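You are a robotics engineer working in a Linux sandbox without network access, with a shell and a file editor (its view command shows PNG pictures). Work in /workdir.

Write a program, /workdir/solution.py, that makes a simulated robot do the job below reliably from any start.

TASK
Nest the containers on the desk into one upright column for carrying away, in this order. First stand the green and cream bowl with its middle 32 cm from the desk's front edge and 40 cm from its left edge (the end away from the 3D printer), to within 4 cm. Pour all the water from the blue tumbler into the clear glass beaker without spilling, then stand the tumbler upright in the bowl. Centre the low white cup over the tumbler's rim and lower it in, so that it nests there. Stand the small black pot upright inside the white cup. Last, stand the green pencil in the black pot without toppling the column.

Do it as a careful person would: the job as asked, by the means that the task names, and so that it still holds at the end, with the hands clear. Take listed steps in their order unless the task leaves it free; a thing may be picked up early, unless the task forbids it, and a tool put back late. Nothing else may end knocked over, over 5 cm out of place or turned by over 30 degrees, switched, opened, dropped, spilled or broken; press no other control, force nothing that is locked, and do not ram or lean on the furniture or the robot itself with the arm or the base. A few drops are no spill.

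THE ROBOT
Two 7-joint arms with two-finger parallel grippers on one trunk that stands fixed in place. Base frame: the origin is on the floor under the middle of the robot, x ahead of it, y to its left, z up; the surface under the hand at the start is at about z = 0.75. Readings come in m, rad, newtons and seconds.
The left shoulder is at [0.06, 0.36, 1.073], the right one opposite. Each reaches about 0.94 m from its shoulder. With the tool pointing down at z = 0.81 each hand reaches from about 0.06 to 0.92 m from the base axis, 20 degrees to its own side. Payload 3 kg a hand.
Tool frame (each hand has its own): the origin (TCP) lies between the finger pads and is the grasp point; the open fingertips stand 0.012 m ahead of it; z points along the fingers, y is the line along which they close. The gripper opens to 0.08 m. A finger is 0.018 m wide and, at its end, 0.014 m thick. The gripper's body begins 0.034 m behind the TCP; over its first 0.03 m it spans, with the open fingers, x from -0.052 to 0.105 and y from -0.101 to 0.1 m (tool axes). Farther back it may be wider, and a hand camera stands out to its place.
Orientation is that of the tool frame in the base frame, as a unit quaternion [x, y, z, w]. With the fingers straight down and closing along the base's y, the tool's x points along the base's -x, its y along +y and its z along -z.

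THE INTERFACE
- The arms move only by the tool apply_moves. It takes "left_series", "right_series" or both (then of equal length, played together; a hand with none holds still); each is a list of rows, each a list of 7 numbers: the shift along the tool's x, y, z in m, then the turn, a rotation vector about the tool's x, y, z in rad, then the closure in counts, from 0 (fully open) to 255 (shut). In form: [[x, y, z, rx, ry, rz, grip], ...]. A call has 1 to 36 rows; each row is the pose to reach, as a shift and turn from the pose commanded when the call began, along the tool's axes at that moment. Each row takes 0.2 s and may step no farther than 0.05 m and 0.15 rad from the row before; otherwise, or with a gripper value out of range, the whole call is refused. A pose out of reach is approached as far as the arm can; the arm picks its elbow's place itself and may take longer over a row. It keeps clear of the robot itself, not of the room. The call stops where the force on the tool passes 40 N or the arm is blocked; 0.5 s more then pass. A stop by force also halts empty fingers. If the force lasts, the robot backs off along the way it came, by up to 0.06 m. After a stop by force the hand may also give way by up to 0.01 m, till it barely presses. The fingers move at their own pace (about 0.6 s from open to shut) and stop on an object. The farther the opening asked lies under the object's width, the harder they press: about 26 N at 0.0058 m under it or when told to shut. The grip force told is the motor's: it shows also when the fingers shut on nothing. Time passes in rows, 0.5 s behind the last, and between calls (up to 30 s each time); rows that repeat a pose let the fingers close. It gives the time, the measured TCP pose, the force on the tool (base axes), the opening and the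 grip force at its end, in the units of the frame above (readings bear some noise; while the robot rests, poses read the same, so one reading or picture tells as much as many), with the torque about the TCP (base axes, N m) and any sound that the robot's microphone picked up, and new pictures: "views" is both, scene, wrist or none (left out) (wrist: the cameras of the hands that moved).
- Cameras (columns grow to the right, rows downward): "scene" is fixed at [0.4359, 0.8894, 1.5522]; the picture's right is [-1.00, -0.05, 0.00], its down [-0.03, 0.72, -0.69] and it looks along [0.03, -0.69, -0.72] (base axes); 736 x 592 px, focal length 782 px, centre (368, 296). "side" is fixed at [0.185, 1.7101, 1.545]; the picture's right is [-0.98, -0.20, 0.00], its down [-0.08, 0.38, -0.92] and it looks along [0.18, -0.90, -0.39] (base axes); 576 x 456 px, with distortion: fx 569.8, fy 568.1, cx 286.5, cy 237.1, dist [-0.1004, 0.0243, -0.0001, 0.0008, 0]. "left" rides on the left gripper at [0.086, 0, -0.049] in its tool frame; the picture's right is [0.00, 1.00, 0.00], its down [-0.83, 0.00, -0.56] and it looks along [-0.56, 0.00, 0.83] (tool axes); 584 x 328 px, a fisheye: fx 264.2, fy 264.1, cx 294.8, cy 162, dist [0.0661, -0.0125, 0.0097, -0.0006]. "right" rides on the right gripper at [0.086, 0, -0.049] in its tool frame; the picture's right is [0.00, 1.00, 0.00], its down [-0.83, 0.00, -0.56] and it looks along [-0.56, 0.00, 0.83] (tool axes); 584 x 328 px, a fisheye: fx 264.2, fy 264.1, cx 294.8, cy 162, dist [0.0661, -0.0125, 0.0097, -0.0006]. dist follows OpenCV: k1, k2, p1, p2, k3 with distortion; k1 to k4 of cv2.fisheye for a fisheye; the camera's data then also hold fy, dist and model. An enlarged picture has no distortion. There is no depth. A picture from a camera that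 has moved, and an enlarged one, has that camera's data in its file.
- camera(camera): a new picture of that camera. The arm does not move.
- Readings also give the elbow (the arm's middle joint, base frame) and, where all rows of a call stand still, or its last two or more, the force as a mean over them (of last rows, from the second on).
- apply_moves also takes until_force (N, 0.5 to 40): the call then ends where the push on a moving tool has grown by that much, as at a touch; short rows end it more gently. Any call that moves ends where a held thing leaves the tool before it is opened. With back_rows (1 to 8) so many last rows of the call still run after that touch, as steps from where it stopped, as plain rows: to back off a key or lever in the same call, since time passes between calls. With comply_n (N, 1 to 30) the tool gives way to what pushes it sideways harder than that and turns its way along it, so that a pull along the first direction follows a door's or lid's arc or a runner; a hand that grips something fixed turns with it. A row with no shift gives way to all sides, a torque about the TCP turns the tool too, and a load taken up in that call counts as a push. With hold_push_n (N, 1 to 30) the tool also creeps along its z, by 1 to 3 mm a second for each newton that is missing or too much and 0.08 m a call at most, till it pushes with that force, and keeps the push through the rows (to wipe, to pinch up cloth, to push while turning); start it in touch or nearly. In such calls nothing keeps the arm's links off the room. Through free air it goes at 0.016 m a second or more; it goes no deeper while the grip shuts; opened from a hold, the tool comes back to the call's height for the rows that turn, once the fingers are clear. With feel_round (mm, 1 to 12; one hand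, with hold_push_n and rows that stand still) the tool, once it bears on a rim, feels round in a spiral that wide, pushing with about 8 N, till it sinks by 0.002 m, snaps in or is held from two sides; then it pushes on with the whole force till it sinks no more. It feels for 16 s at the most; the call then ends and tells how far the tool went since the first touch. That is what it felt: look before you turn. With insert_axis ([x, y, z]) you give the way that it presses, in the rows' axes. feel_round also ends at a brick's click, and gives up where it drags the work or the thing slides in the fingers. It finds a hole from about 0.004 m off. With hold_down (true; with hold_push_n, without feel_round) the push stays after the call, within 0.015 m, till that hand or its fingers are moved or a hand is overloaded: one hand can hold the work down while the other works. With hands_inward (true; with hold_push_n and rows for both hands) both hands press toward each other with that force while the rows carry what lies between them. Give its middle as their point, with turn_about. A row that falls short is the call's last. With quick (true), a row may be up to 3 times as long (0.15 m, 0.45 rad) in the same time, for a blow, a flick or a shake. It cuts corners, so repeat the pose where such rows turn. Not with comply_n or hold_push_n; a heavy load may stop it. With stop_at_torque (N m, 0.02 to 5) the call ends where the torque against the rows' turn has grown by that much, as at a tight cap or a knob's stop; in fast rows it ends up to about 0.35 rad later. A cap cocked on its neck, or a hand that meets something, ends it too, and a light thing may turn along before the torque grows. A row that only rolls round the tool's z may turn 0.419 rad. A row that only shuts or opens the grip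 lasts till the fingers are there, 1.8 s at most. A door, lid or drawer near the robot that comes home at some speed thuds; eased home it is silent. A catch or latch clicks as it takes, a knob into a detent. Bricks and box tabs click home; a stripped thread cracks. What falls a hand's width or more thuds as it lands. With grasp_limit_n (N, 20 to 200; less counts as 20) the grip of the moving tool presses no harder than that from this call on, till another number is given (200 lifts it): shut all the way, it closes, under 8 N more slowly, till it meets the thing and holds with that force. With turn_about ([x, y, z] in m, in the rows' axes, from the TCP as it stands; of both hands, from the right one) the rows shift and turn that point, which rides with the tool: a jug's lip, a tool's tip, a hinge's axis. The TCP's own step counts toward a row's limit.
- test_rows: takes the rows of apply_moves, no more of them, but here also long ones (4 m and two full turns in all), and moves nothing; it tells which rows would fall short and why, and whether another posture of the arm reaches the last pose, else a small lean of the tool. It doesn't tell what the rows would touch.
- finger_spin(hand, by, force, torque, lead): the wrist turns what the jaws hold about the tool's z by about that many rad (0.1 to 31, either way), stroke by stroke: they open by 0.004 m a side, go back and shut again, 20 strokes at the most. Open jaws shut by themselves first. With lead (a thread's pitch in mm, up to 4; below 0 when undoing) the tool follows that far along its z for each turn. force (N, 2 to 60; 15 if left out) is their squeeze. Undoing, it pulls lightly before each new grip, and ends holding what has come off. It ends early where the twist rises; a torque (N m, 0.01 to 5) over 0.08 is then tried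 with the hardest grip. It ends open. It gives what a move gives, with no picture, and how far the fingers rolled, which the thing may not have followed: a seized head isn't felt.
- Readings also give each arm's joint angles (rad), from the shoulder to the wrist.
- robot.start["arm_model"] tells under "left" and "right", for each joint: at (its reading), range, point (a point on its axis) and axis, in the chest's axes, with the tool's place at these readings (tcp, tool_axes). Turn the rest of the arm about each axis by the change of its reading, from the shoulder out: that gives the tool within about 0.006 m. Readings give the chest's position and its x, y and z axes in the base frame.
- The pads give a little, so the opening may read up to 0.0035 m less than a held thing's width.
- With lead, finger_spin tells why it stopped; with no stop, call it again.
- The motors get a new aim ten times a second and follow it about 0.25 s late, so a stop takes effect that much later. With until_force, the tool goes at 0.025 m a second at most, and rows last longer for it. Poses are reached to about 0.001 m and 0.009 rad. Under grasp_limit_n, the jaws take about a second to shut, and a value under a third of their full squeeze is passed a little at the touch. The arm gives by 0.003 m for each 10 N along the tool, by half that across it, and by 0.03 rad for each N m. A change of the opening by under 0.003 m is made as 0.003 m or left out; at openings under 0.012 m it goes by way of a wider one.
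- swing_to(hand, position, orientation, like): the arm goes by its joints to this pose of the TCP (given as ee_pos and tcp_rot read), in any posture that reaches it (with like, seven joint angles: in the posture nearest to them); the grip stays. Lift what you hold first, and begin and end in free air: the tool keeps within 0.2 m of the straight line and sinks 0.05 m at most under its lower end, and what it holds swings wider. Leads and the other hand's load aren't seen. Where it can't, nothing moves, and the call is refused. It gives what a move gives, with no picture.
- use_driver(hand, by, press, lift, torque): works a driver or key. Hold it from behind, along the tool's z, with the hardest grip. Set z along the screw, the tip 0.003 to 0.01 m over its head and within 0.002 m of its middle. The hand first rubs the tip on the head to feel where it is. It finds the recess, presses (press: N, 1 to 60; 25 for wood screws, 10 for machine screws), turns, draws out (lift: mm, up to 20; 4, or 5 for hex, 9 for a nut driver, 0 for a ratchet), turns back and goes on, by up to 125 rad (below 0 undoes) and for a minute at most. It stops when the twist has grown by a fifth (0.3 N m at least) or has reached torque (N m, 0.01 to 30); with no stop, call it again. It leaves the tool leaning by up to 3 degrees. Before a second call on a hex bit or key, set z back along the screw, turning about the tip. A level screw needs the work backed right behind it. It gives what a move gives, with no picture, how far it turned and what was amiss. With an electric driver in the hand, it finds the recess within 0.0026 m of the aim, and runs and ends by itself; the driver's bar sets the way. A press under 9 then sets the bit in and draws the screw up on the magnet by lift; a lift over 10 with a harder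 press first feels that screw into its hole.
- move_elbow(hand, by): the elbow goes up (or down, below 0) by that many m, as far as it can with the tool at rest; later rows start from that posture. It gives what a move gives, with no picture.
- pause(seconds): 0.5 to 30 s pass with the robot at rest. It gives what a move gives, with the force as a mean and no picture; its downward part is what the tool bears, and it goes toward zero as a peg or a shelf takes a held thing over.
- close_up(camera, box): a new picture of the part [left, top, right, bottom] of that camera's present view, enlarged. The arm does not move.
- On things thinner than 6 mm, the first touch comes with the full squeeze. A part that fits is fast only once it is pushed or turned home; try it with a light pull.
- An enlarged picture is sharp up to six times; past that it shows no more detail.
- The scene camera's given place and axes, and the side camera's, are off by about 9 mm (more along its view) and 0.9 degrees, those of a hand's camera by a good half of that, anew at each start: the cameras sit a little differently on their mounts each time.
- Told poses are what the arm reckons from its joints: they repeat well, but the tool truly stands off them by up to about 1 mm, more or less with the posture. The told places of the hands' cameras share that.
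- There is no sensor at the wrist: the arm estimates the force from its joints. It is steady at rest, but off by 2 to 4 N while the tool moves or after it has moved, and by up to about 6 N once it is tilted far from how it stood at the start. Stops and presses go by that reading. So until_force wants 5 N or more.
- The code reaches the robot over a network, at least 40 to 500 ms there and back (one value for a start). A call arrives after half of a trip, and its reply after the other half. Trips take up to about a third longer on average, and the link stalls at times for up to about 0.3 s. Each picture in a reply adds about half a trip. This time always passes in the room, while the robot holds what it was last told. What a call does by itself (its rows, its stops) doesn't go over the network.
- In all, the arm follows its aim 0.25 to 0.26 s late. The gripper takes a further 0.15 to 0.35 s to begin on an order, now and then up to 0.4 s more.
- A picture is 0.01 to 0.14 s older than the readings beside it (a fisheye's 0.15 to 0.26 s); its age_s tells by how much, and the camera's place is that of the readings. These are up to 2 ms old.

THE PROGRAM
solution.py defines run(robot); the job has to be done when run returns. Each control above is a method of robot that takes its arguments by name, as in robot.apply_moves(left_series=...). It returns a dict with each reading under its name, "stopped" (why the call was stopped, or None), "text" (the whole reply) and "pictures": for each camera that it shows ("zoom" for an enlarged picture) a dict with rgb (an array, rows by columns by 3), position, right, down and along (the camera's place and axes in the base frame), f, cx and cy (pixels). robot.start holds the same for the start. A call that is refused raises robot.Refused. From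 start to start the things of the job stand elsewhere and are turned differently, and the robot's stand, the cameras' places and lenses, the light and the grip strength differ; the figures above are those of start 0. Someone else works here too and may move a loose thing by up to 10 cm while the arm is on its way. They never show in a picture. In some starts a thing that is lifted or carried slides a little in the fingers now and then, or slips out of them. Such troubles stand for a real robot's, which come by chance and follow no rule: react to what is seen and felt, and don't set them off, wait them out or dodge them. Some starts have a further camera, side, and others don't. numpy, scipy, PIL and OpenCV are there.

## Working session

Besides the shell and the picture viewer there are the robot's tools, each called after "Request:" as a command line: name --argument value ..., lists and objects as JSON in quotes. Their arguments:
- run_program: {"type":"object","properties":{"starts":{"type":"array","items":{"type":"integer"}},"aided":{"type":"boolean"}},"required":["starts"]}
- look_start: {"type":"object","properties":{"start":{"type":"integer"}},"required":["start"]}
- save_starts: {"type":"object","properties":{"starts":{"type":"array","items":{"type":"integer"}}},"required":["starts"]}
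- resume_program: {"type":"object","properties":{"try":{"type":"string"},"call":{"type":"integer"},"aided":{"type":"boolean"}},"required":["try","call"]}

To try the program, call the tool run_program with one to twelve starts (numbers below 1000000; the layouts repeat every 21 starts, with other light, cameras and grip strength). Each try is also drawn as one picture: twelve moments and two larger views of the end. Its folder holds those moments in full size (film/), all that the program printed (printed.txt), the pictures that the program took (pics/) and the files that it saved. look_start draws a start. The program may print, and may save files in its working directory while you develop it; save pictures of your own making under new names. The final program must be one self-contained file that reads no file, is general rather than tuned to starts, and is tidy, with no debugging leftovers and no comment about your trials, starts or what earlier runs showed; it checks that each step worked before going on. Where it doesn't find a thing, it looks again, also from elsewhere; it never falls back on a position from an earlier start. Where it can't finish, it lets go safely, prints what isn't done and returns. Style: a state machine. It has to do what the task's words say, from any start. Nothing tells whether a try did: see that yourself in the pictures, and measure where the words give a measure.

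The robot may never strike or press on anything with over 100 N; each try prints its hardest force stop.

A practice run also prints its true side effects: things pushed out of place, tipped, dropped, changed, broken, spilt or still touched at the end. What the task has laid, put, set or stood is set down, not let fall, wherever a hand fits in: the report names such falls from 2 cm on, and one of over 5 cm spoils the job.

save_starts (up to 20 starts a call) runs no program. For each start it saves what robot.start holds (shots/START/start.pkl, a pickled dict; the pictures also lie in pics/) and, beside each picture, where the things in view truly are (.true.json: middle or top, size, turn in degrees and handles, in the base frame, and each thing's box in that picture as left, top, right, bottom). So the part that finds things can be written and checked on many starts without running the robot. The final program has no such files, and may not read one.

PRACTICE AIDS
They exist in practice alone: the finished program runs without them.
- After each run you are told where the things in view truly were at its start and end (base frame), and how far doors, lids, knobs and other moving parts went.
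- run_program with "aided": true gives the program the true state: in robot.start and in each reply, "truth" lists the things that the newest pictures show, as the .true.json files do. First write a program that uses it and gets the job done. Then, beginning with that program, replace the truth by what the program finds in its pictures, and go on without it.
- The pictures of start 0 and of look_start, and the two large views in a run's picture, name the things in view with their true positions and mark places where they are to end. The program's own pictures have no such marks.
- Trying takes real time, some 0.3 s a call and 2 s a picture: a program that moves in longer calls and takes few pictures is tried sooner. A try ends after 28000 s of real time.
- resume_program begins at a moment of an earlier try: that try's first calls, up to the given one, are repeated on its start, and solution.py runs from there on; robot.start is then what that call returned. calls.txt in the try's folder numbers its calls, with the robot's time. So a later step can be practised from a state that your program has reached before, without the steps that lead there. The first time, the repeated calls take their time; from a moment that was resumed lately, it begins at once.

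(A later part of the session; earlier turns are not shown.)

```bash
cd /workdir && ls && cat build.sh && cat src/a_base.py
```

```text
__pycache__
build.sh
dbg1.py
dbg2.py
dbg3.py
dbg4.py
dbg5.py
dev.py
fitik.py
main.py
mont.py
ov.py
ov2.py
ovl.py
pics
ref.pkl
ref0.pkl
runs
sheet.py
shim.py
shots
sim.py
simall.sh
solution.py
src
start0
t1.py
t10.py
t11.py
t12.py
t13.py
t2.py
t3.py
t4.py
t5.py
t6.py
t7.py
t8.py
t9.py
tab.py
tab2.py
tri.py
v
vt.py
cd /workdir; cat src/a_base.py src/b_eyes.py src/b2_eyes.py src/c_plan.py src/d_job.py > main.py; python3 -m py_compile main.py
"""Nest the containers on the desk into one column: bowl, tumbler, cup, pot, pencil.

Both hand cameras survey the desk and are calibrated on what they see.  A state machine then
works through the job.  Each step looks at its thing again from close by, plans a clear way,
checks the grip and checks the result.

A tool pose is [x, y, z, yaw, pitch, roll] in the base frame.  With all angles zero the fingers
point down and the camera is on the robot's side.  Yaw is about the vertical and is not wrapped,
so that it tells how far the wrist is wound.  Pitch tips the fingers away from the camera's side.
"""
from copy import copy
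from dataclasses import dataclass, replace
from enum import Enum, auto
from itertools import takewhile

import cv2
import numpy as np
from scipy import ndimage
from scipy.spatial.transform import Rotation

UP = np.array([0.0, 0.0, 1.0])
DESK_Z = 0.75
BOWL_SPOT = (0.32, -0.40)


class Setback(Exception):
    """A step did not work out; the state machine recovers and tries again."""


# --------------------------------------------------------------------------------------------
# Geometry

def unit(v):
    v = np.asarray(v, float)
    return v / np.maximum(np.linalg.norm(v, axis=-1, keepdims=True), 1e-12)


def dot(a, b):
    return np.sum(a * b, axis=-1)


def heading(angle):
    return np.stack([np.cos(angle), np.sin(angle), np.zeros_like(angle, float)], -1)


def turn(axis, angle):
    """Rotation matrices about one unit axis, for any array of angles."""
    k = np.cross(np.eye(3), axis)
    angle = np.asarray(angle, float)[..., None, None]
    return np.eye(3) + np.sin(angle) * k + (1 - np.cos(angle)) * (k @ k)


def frame(pose):
    """The tool's axes (columns) at one or many poses."""
    pose = np.asarray(pose, float)
    x, y, z = np.eye(3)
    return turn(z, pose[..., 3]) @ turn(y, np.pi - pose[..., 4]) @ turn(x, pose[..., 5])


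def tilt_of(up):
    """The pitch and roll at which the direction `up`, given in tool axes, is vertical."""
    return np.arcsin(np.clip(-up[0], -1, 1)), np.arctan2(-up[1], -up[2])


def pose_from(position, axes, near_yaw):
    pitch, roll = tilt_of(axes[2])
    rest = axes @ frame([0, 0, 0, 0, pitch, roll]).T
    yaw = np.arctan2(rest[1, 0], rest[0, 0])
    return np.array([*position, near_yaw + (yaw - near_yaw + np.pi) % (2 * np.pi) - np.pi, pitch, roll])


def shifted(pose, shift):
    """The pose(s) moved by a shift in base axes."""
    shift = np.asarray(shift, float)
    return pose + np.concatenate([shift, np.zeros_like(shift)], -1)


def raised(pose, height):
    return shifted(pose, np.multiply.outer(height, UP))


def carried(pose, spheres):
    """Spheres [x, y, z, radius] given in tool axes, as they lie at the pose(s)."""
    centres = pose[..., None, :3] + spheres[:, :3] @ np.swapaxes(frame(pose), -1, -2)
    return np.concatenate([centres, np.broadcast_to(spheres[:, 3:], centres.shape[:-1] + (1,))], -1)


def pose_grid(*columns):
    """Every combination of the given values, one array for each column."""
    return [grid.ravel() for grid in np.meshgrid(*columns, indexing="ij")]


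def as_spheres(points):
    """Each point as a set of one sphere of no size."""
    return np.concatenate([points, np.zeros_like(points[..., :1])], -1)[..., None, :]


def side_axes(axis):
    """Two unit vectors square to the axis and to each other."""
    first = unit(np.cross(axis, [0.48, 0.6, 0.64]))
    return first, np.cross(axis, first)


# --------------------------------------------------------------------------------------------
# The things and the room

# A tone weighs the logarithms of red, green and blue so that it drops by 1 or more at a thing's edge.
WHITE = (3.5, 0, 0)
BLUE = (-8, 4, 4)
GREEN = (-3, 6, -3)
LIT_GREEN = (-1.5, 3.5, 0)
PALE_BLUE = (0, 0, 3.3)
BLACK = (-2.2, -2.2, -2.2)
GLASS = (2.7, 2.7, 2.7)


@dataclass(frozen=True)
class Shape:
    """A thing as a blunt cone, which shows its tone between the heights `seen` and within the
    radius `mouth` of its opening.
    The next thing of the column rests in it at the height `floor`."""
    name: str
    height: float
    foot_radius: float
    rim_radius: float
    tone: tuple
    seen: tuple
    floor: float = 0.0
    mouth: float = 0.0

    def radius_at(self, height):
        return self.foot_radius + (self.rim_radius - self.foot_radius) * height / self.height


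BOWL = Shape("bowl", 0.065, 0.056, 0.0777, WHITE, (0.061, 0.065), floor=0.004)
TUMBLER = Shape("tumbler", 0.095, 0.032, 0.0362, BLUE, (0, 0.0945), floor=0.049)
BEAKER = Shape("beaker", 0.095, 0.034, 0.035, GLASS, (0, 0.095), mouth=0.033)
CUP = Shape("cup", 0.045, 0.028, 0.033, WHITE, (0, 0.0442), floor=0.004)
POT = Shape("pot", 0.058, 0.018, 0.018, BLACK, (0, 0.058), floor=0.004, mouth=0.0148)
PENCIL = Shape("pencil", 0.127, 0.0036, 0.0036, LIT_GREEN, (0.001, 0.126))
BOTTLE = Shape("spray bottle", 0.114, 0.0155, 0.0155, PALE_BLUE, (0, 0.075))
COLUMN = (BOWL, TUMBLER, CUP, POT, PENCIL)


@dataclass(frozen=True, eq=False)
class Thing:
    """A shape at a place: `foot` is the middle of its bottom, `axis` points to its top."""
    shape: Shape
    foot: np.ndarray
    axis: np.ndarray

    @property
    def top(self):
        return self.foot + self.shape.height * self.axis

    @property
    def middle(self):
        return (self.foot + self.top) / 2

    @property
    def upright(self):
        return self.axis[2] > 0.97

    def moved(self, shift, rotation=np.eye(3), about=np.zeros(3)):
        return Thing(self.shape, about + rotation @ (self.foot - about) + shift, rotation @ self.axis)

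    def reversed(self):
        return Thing(self.shape, self.top, -self.axis)

    def in_tool(self, pose):
        axes = frame(pose)
        return self.moved(-axes.T @ pose[:3], axes.T)

    def in_base(self, pose):
        return self.moved(pose[:3], frame(pose))

    def distance_to(self, other):
        """How far the end that moved most is from where it is on `other`."""
        return np.maximum(np.linalg.norm(self.foot - other.foot, axis=-1), np.linalg.norm(self.top - other.top, axis=-1))

    def spheres(self, count=None):
        """Points on the thing's surface, as spheres of no size."""
        a, b = side_axes(self.axis)
        angle = np.linspace(0, 2 * np.pi, count or (16 if self.shape is BOWL else 10), endpoint=False)[:, None]
        ring = np.cos(angle) * a + np.sin(angle) * b
        points = [self.foot[None]]
        for height in np.linspace(0, self.shape.height, 4):
            points.append(self.foot + height * self.axis + self.shape.radius_at(height) * ring)
        return np.pad(np.concatenate(points), ((0, 0), (0, 1)))


# Space to keep out of, as (x range, y range, z range) from the desk's front left corner.
KEEP_OUT = np.array([
    [(0.10, 0.48), (-1.25, -0.767), (0.0, 0.075)],    # printer base and bed
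    [(0.26, 0.46), (-1.25, -0.757), (0.0, 0.215)],    # gantry, motor and leads
    [(0.19, 0.30), (-1.25, -0.825), (0.0, 0.24)],     # print head
    [(0.26, 0.36), (-1.25, -0.758), (0.0, 0.70)],     # printer frame
    [(0.17, 0.45), (-1.25, -0.80), (0.42, 0.75)],     # spool
    [(0.51, 0.62), (-0.81, -0.70), (0.0, 0.07)],      # power supply
    [(0.465, 0.62), (-0.245, -0.155), (0.0, 0.02)],   # small parts along the wall
    [(0.503, 0.537), (-0.097, -0.063), (0.0, 0.247)],  # printed tower
    [(0.69, 0.90), (-1.50, 1.00), (0.0, 1.50)],       # wall
    [(0.52, 0.70), (-1.25, 0.00), (0.46, 1.00)],      # bins on the wall
    [(-0.16, 0.70), (0.08, 1.00), (0.0, 0.025)],      # next desk
    [(0.14, 0.56), (0.16, 0.60), (0.0, 0.205)],       # carton on it
])
DESK_SIZE = np.array([0.60, 0.76])


class Room:
    """Where things are.  Every obstacle is an upright prism with a rounded-rectangle plan."""

    def __init__(self):
        self.corner = None
        self.desk_axes = np.eye(3)
        self.things = {}
        self.stacked = []

    def on_desk(self, x, y):
        """The base-frame point that lies x behind the front edge and -y from the left edge."""
        return self.corner + np.multiply.outer(x, self.desk_axes[:, 0]) + np.multiply.outer(y, self.desk_axes[:, 1])

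    def within_desk(self, points, margin=0.0):
        local = (points - self.corner) @ self.desk_axes
        return ((local[..., 0] > margin) & (local[..., 0] < DESK_SIZE[0] - margin)
                & (local[..., 1] < -margin) & (local[..., 1] > margin - DESK_SIZE[1]))

    def seat(self, shape):
        """Where the foot of a thing comes to rest in the column."""
        under = self.things[COLUMN[COLUMN.index(shape) - 1]]
        return under.foot + under.shape.floor * under.axis

    def prisms(self, skip):
        """Rows of [x, y, cos, sin, half length, half width, corner radius, bottom, top]."""
        rows = []
        for (x0, x1), (y0, y1), (z0, z1) in KEEP_OUT:
            centre = self.on_desk((x0 + x1) / 2, (y0 + y1) / 2)
            rows.append([*centre[:2], *self.desk_axes[:2, 0], (x1 - x0) / 2, (y1 - y0) / 2, 0,
                         DESK_Z + z0, DESK_Z + z1])
        for shape, thing in self.things.items():
            if shape not in skip:
                level = np.hypot(*thing.axis[:2])
                along = thing.axis[:2] / level if level > 1e-6 else (1, 0)
                top = max(thing.foot[2], thing.top[2]) + level * shape.rim_radius
                rows.append([*thing.middle[:2], *along, level * shape.height / 2, 0, shape.rim_radius, DESK_Z, top])
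        return np.array(rows)

    def plan_distance(self, spheres, skip):
        prisms = self.prisms(skip)
        x, y, cos, sin, length, width, radius = prisms[:, :7].T
        dx, dy = spheres[..., 0:1] - x, spheres[..., 1:2] - y
        along = np.maximum(np.abs(dx * cos + dy * sin) - length, 0)
        across = np.maximum(np.abs(dy * cos - dx * sin) - width, 0)
        return np.maximum(np.hypot(along, across) - radius, 0), prisms[:, 7], prisms[:, 8]

    def gap(self, spheres, skip=()):
        """The least distance from each set of spheres to any obstacle (not the desk top)."""
        level, bottom, top = self.plan_distance(spheres, skip)
        z = spheres[..., 2:3]
        upright = np.maximum(np.maximum(z - top, bottom - z), 0)
        return (np.hypot(level, upright).min(-1) - spheres[..., 3]).min(-1)

    def lift_needed(self, spheres, margin, skip=()):
        """How far each set of spheres has to rise to pass over everything by the margin."""
        level, bottom, top = self.plan_distance(spheres, skip)
        reach = (spheres[..., 3] + margin[..., None])[..., None]
        over = top + np.sqrt(np.maximum(reach ** 2 - level ** 2, 0)) - spheres[..., 2:3]
        return np.where((level < reach) & (bottom <= DESK_Z), over, -np.inf).max((-1, -2))


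def height_over_desk(spheres):
    return (spheres[..., 2] - spheres[..., 3]).min(-1) - DESK_Z


# --------------------------------------------------------------------------------------------
# The arms

FULL_OPENING = 0.08
FINGER_TIP = 0.012
FINGER_HALF_WIDTH = 0.009

HAND = np.array(
    [(x, y, -0.044, 0.0105) for x in (-0.011, 0.011) for y in np.linspace(-0.091, 0.091, 11)]
    + [(0, y, z, 0.028) for z in (-0.068, -0.095) for y in np.linspace(-0.078, 0.078, 7)]
    + [(-0.037, 0, z, 0.022) for z in (-0.06, -0.074)]
    + [(0.094, 0, -0.066, 0.021), (0.068, 0, -0.08, 0.012), (0.046, 0, -0.09, 0.012)]
    + [(-0.018, y, -0.132, 0.036) for y in (-0.06, 0.06)]
    + [(0, 0, z, 0.049) for z in (-0.135, -0.16, -0.19, -0.22, -0.25)])


def fingers(opening):
    half = opening / 2
    one = np.array([(-0.003, half + 0.007, 0.005, 0.008), (0.003, half + 0.007, 0.005, 0.008),
                    (0, half + 0.009, -0.008, 0.011), (0, half + 0.017, -0.023, 0.012)])
    return np.concatenate([one, one * [1, -1, 1, 1]])


class Link:
    """Passes calls to the robot and keeps its newest readings."""

    def __init__(self, robot):
        self.robot = robot
        self.readings = dict(robot.start)

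    def call(self, name, **arguments):
        try:
            reply = getattr(self.robot, name)(**arguments)
        except self.robot.Refused as refusal:
            raise Setback(f"the robot refused {name}: {refusal}") from refusal
        self.readings.update(reply)
        return reply


@dataclass(frozen=True)
class Pace:
    """The longest step and turn of one row, and over how many rows the speed builds up."""
    step: float
    angle: float
    ramp: int


FREE = Pace(0.038, 0.125, 2)
CARRY = Pace(0.022, 0.09, 2)
BRIMFUL = Pace(0.016, 0.06, 3)
CREEP = Pace(0.008, 0.04, 1)
POURING = Pace(0.004, 0.028, 2)


class Arm:
    """One arm: its kinematics, its moves and what it holds (a Thing in tool axes)."""

    MOST_ROWS = 36
    EASY_POSTURE = np.array([0.3, 0.1, 0.0, 2.0, 0.0, 1.25, 0.3])

    def __init__(self, link, side):
        self.link, self.side = link, side
        self.outward = 1 if side == "left" else -1
        model = link.readings["arm_model"][side]
        chest = np.array(link.readings["chest position"])
        self.zero = np.array(model["at"])
        self.low, self.high = np.array(model["range"]).T
        self.points = np.array(model["point"]) + chest
        self.axes = unit(model["axis"])
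        self.tcp = np.array(model["tcp"]) + chest
        self.tool_axes = np.array(model["tool_axes"]).T
        self.rest = np.array([0.24, 0.62 * self.outward, 1.17, 0.5 * self.outward, 0, 0])
        self.yaw = 0.0
        self.closure = 0
        self.held = None

    def read(self, name):
        return np.array(self.link.readings[f"{self.side}_{name}"], float)

    @property
    def pose(self):
        return pose_from(self.read("ee_pos"), Rotation.from_quat(self.read("tcp_rot")).as_matrix(), self.yaw)

    @property
    def width(self):
        return float(self.read("width"))

    def forward(self, joints):
        """The tool's place and axes, and every joint's point and axis, for many postures."""
        rotation, offset = np.broadcast_to(np.eye(3), (len(joints), 3, 3)), 0.0
        points, axes = [], []
        for point, axis, angle in zip(self.points, self.axes, (joints - self.zero).T):
            points.append(rotation @ point + offset)
            axes.append(rotation @ axis)
            rotation = rotation @ turn(axis, angle)
            offset = points[-1] - rotation @ point
        return rotation @ self.tcp + offset, rotation @ self.tool_axes, np.stack(points, 1), np.stack(axes, 1)

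    def step_toward(self, joints, position, axes, elbow_pull=0.0):
        """One damped least-squares step that keeps off the joint limits, as the robot's own do."""
        tcp, tool, points, joint_axes = self.forward(joints)
        twist = np.cross(tool, axes, axis=1).sum(2) / 2
        error = np.concatenate([position - tcp, 0.3 * twist], 1)
        jacobian = np.swapaxes(np.concatenate([np.cross(joint_axes, tcp[:, None] - points), 0.3 * joint_axes], 2), 1, 2)
        wish = 0.5 * (np.clip(joints, self.low + 0.25, self.high - 0.25) - joints)
        wish[:, 2] -= elbow_pull * joints[:, 2]
        rest = error - (jacobian @ wish[..., None])[..., 0]
        square = jacobian @ np.swapaxes(jacobian, 1, 2) + 2e-4 * np.eye(6)
        change = wish + (np.swapaxes(jacobian, 1, 2) @ np.linalg.solve(square, rest[..., None]))[..., 0]
        change /= np.maximum(1, np.abs(change).max(1, keepdims=True) / 0.5)
        return np.clip(joints + change, self.low, self.high), np.linalg.norm(error, axis=1)

    def trace(self, paths, joints, elbow_pull=0.0):
        """Follow many paths from the given joints.  Gives the joints and the room that is left
        at each pose: the least angle to a joint limit or a stretched elbow, 0 if out of reach."""
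        joints = np.broadcast_to(joints, (len(paths), 7))
        postures, slack = [], []
        for poses, axes in zip(np.swapaxes(paths, 0, 1), np.swapaxes(frame(paths), 0, 1)):
            for _ in range(3):
                joints, miss = self.step_toward(joints, poses[:, :3], axes, elbow_pull)
            room = np.minimum(np.minimum(joints - self.low, self.high - joints).min(1), joints[:, 3] - 0.6)
            postures.append(joints)
            slack.append(np.where(miss < 0.006, np.maximum(room, 0), 0))
        return np.stack(postures, 1), np.stack(slack, 1)

    def trace_afresh(self, paths):
        """As `trace`, with each path reached from an easy posture."""
        tcp, tool, _, _ = self.forward(self.EASY_POSTURE[None])
        lead = np.linspace(np.broadcast_to(pose_from(tcp[0], tool[0], 0.0), paths[:, 0].shape), paths[:, 0], 8, axis=1)
        postures, slack = self.trace(np.concatenate([lead[:, 1:], paths], 1), self.EASY_POSTURE, 0.01)
        return postures[:, 7:], slack[:, 7:]

    def links(self, joints):
        """Spheres around the wrist joint, the forearm and the elbow."""
        _, _, points, axes = self.forward(joints.reshape(-1, 7))
        wrist, elbow = points[:, 5], points[:, 3]
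        centres = [wrist + offset * axes[:, 5] for offset in (-0.055, 0, 0.055)]
        centres += [wrist + part * (elbow - wrist) for part in (0.25, 0.5, 0.75, 1)]
        radii = np.broadcast_to([[0.058], [0.058], [0.058], [0.085], [0.075], [0.075], [0.09]], (len(wrist), 7, 1))
        return np.concatenate([np.stack(centres, 1), radii], 2).reshape(joints.shape[:-1] + (7, 4))

    def rows(self, poses):
        """The poses as rows for the robot: shifts and turns from where the tool is."""
        here = self.pose
        axes = frame(here)
        turns = Rotation.from_matrix(axes.T @ frame(poses)).as_rotvec()
        for before, now in zip(turns, turns[1:]):
            other = now - 2 * np.pi * unit(now)
            if np.linalg.norm(other - before) < np.linalg.norm(now - before):
                now[:] = other
        return [[*shift, *rotation, self.closure]
                for shift, rotation in zip(((poses[:, :3] - here[:3]) @ axes).tolist(), turns.tolist())]

    def play(self, poses, **options):
        """One call of apply_moves.  Gives the reason why it stopped early, or None."""
        reply = self.link.call("apply_moves", **{f"{self.side}_series": self.rows(poses)}, **options)
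        self.yaw = poses[np.argmin(np.linalg.norm(poses[:, :3] - self.read("ee_pos"), axis=1)), 3] \
            if reply["stopped"] else poses[-1, 3]
        return reply["stopped"]

    def glide(self, waypoints, pace, **options):
        """Go smoothly through the waypoints.  Gives the reason for an early stop, or None."""
        path = np.vstack([self.pose, waypoints])
        steps = np.diff(path, axis=0)
        effort = np.maximum(np.linalg.norm(steps[:, :3], axis=1) / pace.step,
                            np.linalg.norm(steps[:, 3:], axis=1) / pace.angle)
        along = np.concatenate([[0], np.cumsum(effort + 1e-9)])
        legs = int(np.ceil(along[-1] / (self.MOST_ROWS - pace.ramp - 2)))
        index = np.arange(int(np.ceil(along[-1] / legs)) + pace.ramp)
        speed = np.minimum(np.minimum(index + 1, index[::-1] + 1) / (pace.ramp + 1), 1)
        progress = np.append(np.cumsum(speed) / speed.sum(), 1)
        for leg in range(legs):
            marks = (leg + progress) * along[-1] / legs
            stop = self.play(np.stack([np.interp(marks, along, column) for column in path.T], 1), **options)
            if stop:
                return stop
        return None

    def go(self, waypoints, pace, **options):
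        """As `glide`, where any stop or shortfall is a setback."""
        stop = self.glide(waypoints, pace, **options)
        if stop:
            raise Setback(f"the {self.side} arm stopped: {stop}")
        miss = self.pose - np.atleast_2d(waypoints)[-1]
        if np.linalg.norm(miss[:3]) > 0.008 or np.linalg.norm(miss[3:]) > 0.06:
            raise Setback(f"the {self.side} arm fell short of its pose")

    def aim_opening(self, opening):
        """Set the opening that the fingers take during the next move."""
        self.closure = int(round(255 * np.clip(1 - opening / FULL_OPENING, 0, 1)))

    def set_opening(self, opening):
        self.aim_opening(opening)
        self.play(np.tile(self.pose, (3, 1)))
```

```bash
cd /workdir && cat src/b_eyes.py
```

```text
# --------------------------------------------------------------------------------------------
# Seeing

LENS_LIMIT = 1.08
OUTLINE_ERROR = 0.0007
MOUNT_ERROR = np.array([0.004, 0.004, 0.006, 0.006, 0.006, 0.006])
STANDING = np.diag([0.004, 0.004, 0, 0, 0, 0])
LYING = np.diag([0.003, 0.003, 0, 0, 0, 0.08])
NESTED = np.diag([0.004, 0.004, 0.002, 0.02, 0.02, 0])
LEANING = np.diag([0.004, 0.004, 0.001, 0.06, 0.06, 0.06])
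DESK_CHAMFER = 0.003
SEARCH_RADIUS = 0.14
SLIDES = np.linspace(-0.027, 0.027, 19)
DOUBTFUL, LIKELY, CLEAR = 0.3, 0.48, 0.66

# What shows of things that stand in the column, where that is not the whole of them.
IN_COLUMN = {CUP: replace(CUP, seen=(0.0432, 0.0442)), PENCIL: replace(PENCIL, tone=GREEN, seen=(0.068, 0.116))}

# One finger of the shut gripper: its two parts, and the seam between its dark pad and its light body.
FINGER_PARTS = np.array([[(x, y, z) for x in (-0.0115, 0.0115) for y, z in section] for section in (
    [(0, 0.013), (0.016, 0.013), (-0.001, -0.012), (0.021, -0.012)],
    [(0.002, -0.012), (0.021, -0.012), (0.008, -0.045), (0.04, -0.045)])])
PAD_SEAM = np.array([(0.0097, 0.0086, 0.011), (0.0097, 0.0086, -0.004), (-0.0097, 0.0084, -0.004)])


def outline(thing, eye, count):
    """Points of a thing's outline as seen from the eye, the outward direction at each, and which
    of them show.  The thing may stand for many: its foot and axis can be arrays."""
    shape = thing.shape
    foot, axis = thing.foot[..., None, :], thing.axis[..., None, :]
    eye_height = dot(eye - foot, axis)
    radial = eye - foot - eye_height[..., None] * axis
    near = unit(radial)
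    side = np.cross(axis, near)
    graze = shape.radius_at(eye_height) / np.linalg.norm(radial, axis=-1)

    low, high = shape.seen
    flank_part = (high - low) / (high - low + 3 * shape.rim_radius + 0.02)
    ring = np.linspace(-np.pi, np.pi, 2 * round(count * (1 - flank_part) / 2), endpoint=False) + 0 * graze
    flank = np.linspace(low, high, int(count * flank_part / 2) + 2)[1:-1]
    flank_angle = np.arccos(np.clip(graze, -1, 1)) + 0 * flank
    wall_shows = np.cos(ring) > graze
    parts = [(ring, low, shape.radius_at(low), wall_shows != (eye_height < low)),
             (ring, high, shape.radius_at(high), wall_shows != (eye_height > high))]
    if shape.mouth:
        parts.append((ring, high, shape.mouth, eye_height > high + 0.01))
    parts += [(sign * flank_angle, flank, shape.radius_at(flank), np.abs(graze) < 1) for sign in (-1, 1)]
    angle, height, radius, shows = (np.concatenate(column, -1)[..., None]
                                    for column in zip(*[np.broadcast_arrays(*part) for part in parts]))

    out = np.cos(angle) * near + np.sin(angle) * side
    points = foot + height * axis + radius * out
    tangent = np.where((height > low) & (height < high), axis, np.cross(axis, out))
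    normal = unit(np.cross(points - eye, tangent))
    return points, normal * np.sign(dot(normal, out))[..., None], shows[..., 0]


class View:
    """One picture of a hand camera.  `mount` is how far that camera sits off its told place and
    axes, as a shift and a turn; the array is shared, so that calibration corrects all views."""

    def __init__(self, picture, mount, pose, opening, held):
        self.mount, self.pose, self.opening = mount, pose, opening
        self.held = [held.in_base(pose)] if held else []
        self.told_place = np.array(picture["position"])
        self.told_axes = np.array([picture["right"], picture["down"], picture["along"]]).T
        self.centre = np.array([picture["cx"], picture["cy"]])
        self.focal = np.array([picture["f"], picture["fy"]])
        self.distortion = [*picture["dist"][::-1], 1]
        self.logs = np.log(cv2.GaussianBlur(picture["rgb"].astype(np.float32), (0, 0), 0.8) + 8)

    @property
    def place(self):
        return self.told_place + self.told_axes @ self.mount[:3]

    def project(self, points, limit=LENS_LIMIT):
        axes = self.told_axes @ Rotation.from_rotvec(self.mount[3:]).as_matrix()
        local = (points - self.place) @ axes
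        off_axis = np.sqrt(local[..., :1] ** 2 + local[..., 1:2] ** 2) + 1e-12
        angle = np.arctan2(off_axis, local[..., 2:])
        bent = np.where(angle < limit, angle * np.polyval(self.distortion, angle * angle), 9.0)
        return self.centre + self.focal * local[..., :2] * (bent / off_axis)

    def on_fingers(self, points):
        """Points given on one shut finger, as they lie on each of the two fingers."""
        return [self.pose[:3] + (points + [0, self.opening / 2, 0]) * [1, side, 1] @ frame(self.pose).T for side in (1, -1)]

    def seams(self):
        """Points along the seams of the finger pads, and the directions away from the pads."""
        points, normals = [], []
        for side, corners in zip((1, -1), self.on_fingers(PAD_SEAM)):
            for start, end in zip(corners, corners[1:]):
                points.append(np.linspace(start, end, 12)[2:-2])
                normals.append(unit(np.cross(side * (end - start), points[-1] - self.place)))
        return np.concatenate(points), np.concatenate(normals)

    def without(self, things=()):
        """A copy of the view in which the fingers and the given things are left out of all judgement."""
        cover = np.zeros(self.logs.shape[:2], np.uint8)
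        for points in [*np.concatenate(self.on_fingers(FINGER_PARTS)), *[thing.spheres(24)[:, :3] for thing in things]]:
            pixels = self.project(points, limit=1.6)
            pixels = pixels[np.linalg.norm(pixels - self.centre, axis=1) < 1000]
            if len(pixels) > 2:
                cv2.fillConvexPoly(cover, cv2.convexHull(pixels.astype(np.int32)), 1)
        view = copy(self)
        view.logs = np.where(cv2.dilate(cover, np.ones((7, 7), np.uint8))[..., None], np.float32("nan"), self.logs)
        return view

    def sample(self, tone, pixels):
        """The tone at the pixels; not a number where the picture doesn't tell."""
        flat = np.append(pixels, [0, 0]).astype(np.float32).reshape(-1, 2)
        rows = np.resize(flat, (len(flat) // 4096 + 1, min(len(flat), 4096), 2))
        values = cv2.remap(cv2.transform(self.logs, np.float32([tone])), rows, None, cv2.INTER_LINEAR, borderValue=np.nan)
        return values.ravel()[:len(flat) - 1].reshape(pixels.shape[:-1])

    def edges(self, tone, points, normals, tolerance, steps):
        """How far the tone drops at `steps` offsets to either side of the points, within the tolerance.
        Also gives one such step in pixels, and the pixels to a metre."""
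        pixels = self.project(points)
        outward = (self.project(points + 1e-4 * normals) - pixels) / 1e-4
        scale = np.linalg.norm(outward, axis=-1)
        stride = np.maximum(tolerance * scale / (steps + 0.5), 1)
        offsets = np.arange(-steps - 1, steps + 2)[:, None] * (stride[..., None] * unit(outward))[..., None, :]
        rise = np.diff(self.sample(tone, pixels[..., None, :] + offsets))
        drop = -rise[..., 1:] - rise[..., :-1]
        return drop, stride, scale

    def support(self, thing, tolerance, count):
        """Which part of the outline has an edge near it, and which part can be judged at all."""
        points, normals, shows = outline(thing, self.place, count)
        drop = np.full(shows.shape, np.nan)
        drop[shows] = self.edges(thing.shape.tone, points[shows], normals[shows], tolerance, 1)[0].max(-1)
        return np.stack([np.nansum(np.clip(1.3 * drop - 0.3, 0, 1), -1), np.isfinite(drop).sum(-1)]) / shows.sum(-1)

    def misfit(self, tone, points, normals, tolerance):
        """For each point, the offset in pixels of the likeliest edge near it, the weight and the
        coarseness of that finding, and the pixels by which a shift of the point closes the offset."""
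        drop, stride, scale = self.edges(tone, points, normals, tolerance, 4)
        before, at, after = drop[:, :-2], drop[:, 1:-1], drop[:, 2:]
        steps = np.arange(-3, 4)
        offsets = steps + (before - after) / np.minimum(2 * (before + after - 2 * at), -1e-6)
        peaks = np.where((at >= before) & (at >= after) & (at > 0.3), at, 0)
        pick = np.arange(len(points)), np.argmax(np.sqrt(peaks) * np.exp(-steps ** 2 / 18), 1)
        weights = np.minimum(peaks[pick], 1) ** 2 / (1 + (scale * OUTLINE_ERROR) ** 2)
        return np.where(weights > 0, offsets[pick] * stride, 0), weights, stride, scale[:, None] * normals


def fit(views, things, freedom, tolerances, mounts=()):
    """Move the things, and the given camera mounts, so that the outlines lie on the pictures' edges.
    The rows of `freedom` are shifts and turns of a thing that are about as large as may be expected.
    Each thing has a seventh unknown: the pixels by which blur makes it look wider."""
    things = list(things)
    bare = [view.without() for view in views]
    state = np.concatenate([np.zeros(7 * len(things)), *[mount / MOUNT_ERROR for mount in mounts]])

    def equations(view, tone, points, normals, tolerance, index=None):
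        offsets, weights, strides, pixels = view.misfit(tone, points, normals, tolerance)
        slopes = np.zeros((len(points), len(state)))
        if index is not None:
            by_twist = np.hstack([pixels, np.cross(points - things[index].middle, pixels)])
            slopes[:, 7 * index:7 * index + 7] = np.column_stack([by_twist @ freedom.T, np.ones(len(points))])
            offsets = offsets - state[7 * index + 6]
        for number, mount in enumerate(mounts):
            if mount is view.mount:
                by_twist = np.hstack([pixels @ view.told_axes, np.cross(points - view.place, pixels) @ view.told_axes])
                slopes[:, 7 * len(things) + 6 * number:][:, :6] = -by_twist * MOUNT_ERROR
        return slopes, offsets, weights, strides

    for tolerance in tolerances:
        blocks = [equations(view, BLACK, *view.seams(), tolerance) for view in views if mounts and tolerance < 0.008]
        for view in bare:
            for index, thing in enumerate(things):
                points, normals, shows = outline(thing, view.place, 80)
                blocks.append(equations(view, thing.shape.tone, points[shows], normals[shows], tolerance, index))
        slopes, offsets, weights, strides = (np.concatenate(parts) for parts in zip(*blocks))
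        change = np.zeros(len(state))
        for width in (3.0, 1.5, 1.0, 1.0):
            trust = weights / (strides ** 2 + ((offsets - slopes @ change) / width) ** 2)
            change = np.linalg.solve(slopes.T * trust @ slopes + np.eye(len(state)), slopes.T * trust @ offsets - state)
        state += change
        for index, thing in enumerate(things):
            twist = change[7 * index:7 * index + 6] @ freedom
            things[index] = thing.moved(twist[:3], Rotation.from_rotvec(twist[3:]).as_matrix(), thing.middle)
        for mount, scaled in zip(mounts, state[7 * len(things):].reshape(-1, 6)):
            mount[:] = scaled * MOUNT_ERROR
    return things
```

```bash
cd /workdir && cat src/b2_eyes.py
```

```text
def merit(views, thing, tolerance=0.0015, count=60):
    """How well the pictures bear a thing out, from 0 to 1.  Little of it in view counts for little."""
    found, judged = sum(view.support(thing, tolerance, count) for view in views)
    return found / np.maximum(judged, 0.3)


def evidence(views, thing, tolerance=0.0015, count=60):
    """By how much the edges that are there outweigh those that are missing."""
    found, judged = sum(view.support(thing, tolerance, count) for view in views)
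    return found - 0.5 * judged


def in_view(views, thing):
    """How many whole outlines of a thing the pictures could show."""
    return sum(view.support(thing, 0.0015, 60)[1] for view in views)


def refit(views, thing, freedom, tolerance=0.004):
    return fit(views, [thing], freedom, [1.5 * tolerance, tolerance, 0.002, 0.001])[0]


def best_of(views, candidates, tolerance, freedom):
    """The candidate that suits the pictures best, once the likeliest few have been fitted."""
    scores = evidence(views, candidates, tolerance, 24)
    finds = []
    for _ in range(4):
        index = np.argmax(scores)
        guess = Thing(candidates.shape, candidates.foot[index], candidates.axis[index])
        finds.append(refit(views, guess, freedom, tolerance))
        scores[candidates.distance_to(guess) < 3 * tolerance] = -np.inf
    return max(finds, key=lambda thing: evidence(views, thing))


def standing_at(shape, feet):
    return Thing(shape, feet, np.broadcast_to(UP, feet.shape))


def tone_map(views, tone, points):
    """The tone at points in the room, as the views agree on it; the median where none tells."""
    agreed = np.ma.median(np.ma.masked_invalid([view.sample(tone, view.project(points)) for view in views]), axis=0)
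    return agreed.filled(np.nan_to_num(np.ma.median(agreed)))


class Eyes:
    """Keeps the room up to date from the pictures of the hand cameras."""

    def __init__(self, link, room):
        self.link, self.room = link, room
        self.mounts = {"left": np.zeros(6), "right": np.zeros(6)}
        self.overview = []

    def look(self, arm):
        picture = self.link.call("camera", camera=arm.side)["pictures"][arm.side]
        return View(picture, self.mounts[arm.side], arm.pose, arm.width, arm.held)

    def screened(self, views, shape, in_column=False):
        """The views without the things that could hide a thing, or be taken for it."""
        others = [thing for other, thing in self.room.things.items()
                  if other is not shape and not (in_column and other in self.room.stacked)]
        return [view.without(others + view.held) for view in views]

    # ---- the whole desk

    def calibrate(self, views):
        """Correct the cameras' mounts on the finger pads and on the three things that show best."""
        feet = np.column_stack(pose_grid(np.arange(0.25, 1.0, 0.01), np.arange(-0.45, 0.56, 0.01), DESK_Z))
        marks = []
        for shape in (BOWL, TUMBLER, CUP):
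            found, judged = sum(view.without(marks).support(standing_at(shape, feet), 0.012, 20) for view in views)
            marks.append(Thing(shape, feet[np.argmax(found / (judged + 0.5))], UP))
        for mount in self.mounts.values():
            mount[:] = 0
        marks = fit(views, marks, 4 * STANDING, [0.02, 0.014, 0.01, 0.007, 0.005, 0.003, 0.002, 0.001], [*self.mounts.values()])
        marks = [mark for mark in marks if merit([view.without() for view in views], mark) > CLEAR]
        if len(marks) < 2:
            raise Setback("too little is seen to calibrate the cameras")
        self.room.things = {mark.shape: mark for mark in marks}

    def find_desk(self, views):
        """Find the front and left edges: going outward, the first straight lines where the dark top ends."""
        views = [view.without() for view in views]

        def first_edge(angles, outward, offsets, span):
            normals = heading(angles + outward)[:, None, None]
            points = DESK_Z * UP + offsets[:, None, None] * normals + span[:, None] * np.cross(UP, normals)
            drops = np.ma.masked_invalid([view.edges(BLACK, points, normals, 0, 0)[0][..., 0] for view in views])
            clarity = np.median(np.tanh(drops / 2).mean(0).filled(0), -1)
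            clarity[:, 10:] -= np.maximum.accumulate(np.maximum(clarity.max(0), 0))[:-10]
            row, column = np.unravel_index(np.argmax(clarity), clarity.shape)
            if clarity[row, column] < 0.2:
                raise Setback("the desk's edges are not found")
            return angles[row], offsets[column] + DESK_CHAMFER

        angle, front = first_edge(np.radians(np.arange(-8, 8.1, 0.5)), np.pi,
                                  np.arange(-0.55, -0.22, 0.002), np.linspace(-0.35, 0.25, 30))
        _, left = first_edge(np.array([angle]), np.pi / 2, np.arange(0.25, 0.65, 0.002), front - np.linspace(0.03, 0.5, 30))
        self.room.desk_axes = turn(UP, angle)
        self.room.corner = self.room.desk_axes @ [-front, left, DESK_Z]

    def survey(self, views):
        """Find everything afresh.  What is not found is left out of the room."""
        room = self.room
        if room.corner is None:
            self.calibrate(views)
            self.find_desk(views)
        self.overview = views
        for shape in COLUMN + (BOTTLE, BEAKER):
            if shape in room.things and not self.confirm(views, shape):
                del room.things[shape]
        room.stacked = list(takewhile(room.things.get, room.stacked))
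        for shape in (BOWL, TUMBLER, CUP, BOTTLE, PENCIL, POT, BEAKER):
            if shape not in room.things:
                self.seek(views, shape)

    def is_bare(self, feet, radius):
        """Whether nothing flat and light lies within the radius of each point."""
        around = radius * np.multiply.outer([0, 0.6, 1.2], heading(np.linspace(0, 2 * np.pi, 12))).reshape(-1, 3)
        tone = tone_map([view.without(self.room.things.values()) for view in self.overview], GLASS, feet[:, None] + around)
        return tone.max(1) < np.median(tone) + 6

    # ---- things on the desk

    def search(self, views, shape, lying, near):
        """The likeliest place of a thing on the free desk, anywhere or near a point."""
        spacing = 0.004 if lying else 0.006
        grid = self.room.on_desk(*np.meshgrid(np.arange(0.01, DESK_SIZE[0], spacing), -np.arange(0.01, DESK_SIZE[1], spacing)))
        free = self.room.gap(as_spheres(grid), [shape]) > shape.foot_radius - 0.012
        if near is not None:
            free &= np.linalg.norm((grid - near)[..., :2], axis=-1) < SEARCH_RADIUS
        if not lying:
            return best_of(views, standing_at(shape, grid[free]), 0.005, STANDING)
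        middles = grid + shape.radius_at(shape.height / 2) * UP
        relief = ndimage.white_tophat(tone_map(views, shape.tone, middles), int(3 * shape.rim_radius / spacing) + 3)
        index, yaw = pose_grid(np.argsort(relief[free])[-300:], np.linspace(0, np.pi if shape is PENCIL else 2 * np.pi, 30))
        axes = heading(yaw)
        return best_of(views, Thing(shape, middles[free][index] - shape.height / 2 * axes, axes), 0.004, LYING)

    def seek(self, views, shape, near=None, least=LIKELY):
        """Look for a thing, standing or fallen, and note it in the room.  Tells whether it is found."""
        views = self.screened(views, shape)
        finds = [self.search(views, shape, shape is PENCIL, near)]
        if shape in (TUMBLER, CUP, POT) and merit(views, finds[0]) < CLEAR:
            finds.append(self.search(views, shape, True, near))
        best = max(finds, key=lambda thing: merit(views, thing))
        if merit(views, best) > least:
            self.room.things[shape] = best
        return self.room.things.get(shape) is best

    def confirm(self, views, shape):
        """Whether a thing is where the room has it, as far as the views tell.  Corrects its place."""
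        if shape in self.room.stacked[1:]:
            return self.seek_in_column(views, shape)
        known = self.room.things[shape]
        screened = self.screened(views, shape, shape in self.room.stacked)
        if in_view(screened, known) < 0.3:
            return True
        fitted = refit(screened, known, STANDING if known.upright else LYING)
        score = merit(screened, fitted)
        if score > LIKELY:
            self.room.things[shape] = fitted
        return score > CLEAR or self.seek(views, shape, known.middle, max(score + 0.15, LIKELY)) or score > DOUBTFUL

    def refresh(self, view, focus):
        """Find the thing in focus anew, and follow any other loose thing that has plainly been moved."""
        if not self.confirm([view], focus):
            raise Setback(f"the {focus.name} is not where it was")
        for shape, thing in list(self.room.things.items()):
            if shape is not focus and shape not in self.room.stacked:
                screened = self.screened([view], shape)
                if in_view(screened, thing) > 0.8 and merit(screened, thing, 0.004) < DOUBTFUL:
                    self.seek([view], shape, thing.middle, 0.8)

    # ---- things in the column and in the hand

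    def seek_in_column(self, views, shape):
        """Look for a thing on its seat in the column, and note it in the room.  Tells whether it rests there."""
        seat, shown = self.room.seat(shape), IN_COLUMN.get(shape, shape)
        views = self.screened(views, shape, in_column=True)
        if shape is PENCIL:
            lean, yaw, back = pose_grid(np.radians(np.arange(0, 33, 4)), np.radians(np.arange(0, 360, 8)), [0.0, 0.006, 0.012])
            axes = np.sin(lean)[:, None] * heading(yaw) + np.outer(np.cos(lean), UP)
            found = best_of(views, Thing(shown, seat + 0.002 * UP - back[:, None] * heading(yaw), axes), 0.003, LEANING)
        else:
            across = np.linspace(-0.009, 0.009, 7)
            feet = seat + np.column_stack(pose_grid(across, across, [0, 0.004, 0.008] if shape is CUP else 0))
            found = best_of(views, standing_at(shown, feet), 0.003, NESTED)
        if merit(views, found) < LIKELY:
            return False
        self.room.things[shape] = replace(found, shape=shape)
        return True

    @staticmethod
    def held_thing(view):
        """How a held container lies in the tool, where it can slide between the pads."""
        before, axes = view.held[0], frame(view.pose)
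        views, freedom = [view.without()], np.zeros((6, 6))
        freedom[:3, :3] = np.diag([0.003, 0.001, 0.003]) @ axes.T
        shifts = np.column_stack(pose_grid(SLIDES, 0, SLIDES)) @ axes.T
        near = refit(views, before, freedom)
        far = best_of(views, Thing(before.shape, before.foot + shifts, before.axis + 0 * shifts), 0.002, freedom)
        return (far if evidence(views, far) > max(evidence(views, near), 0) + 0.04 else near).in_tool(view.pose)
```

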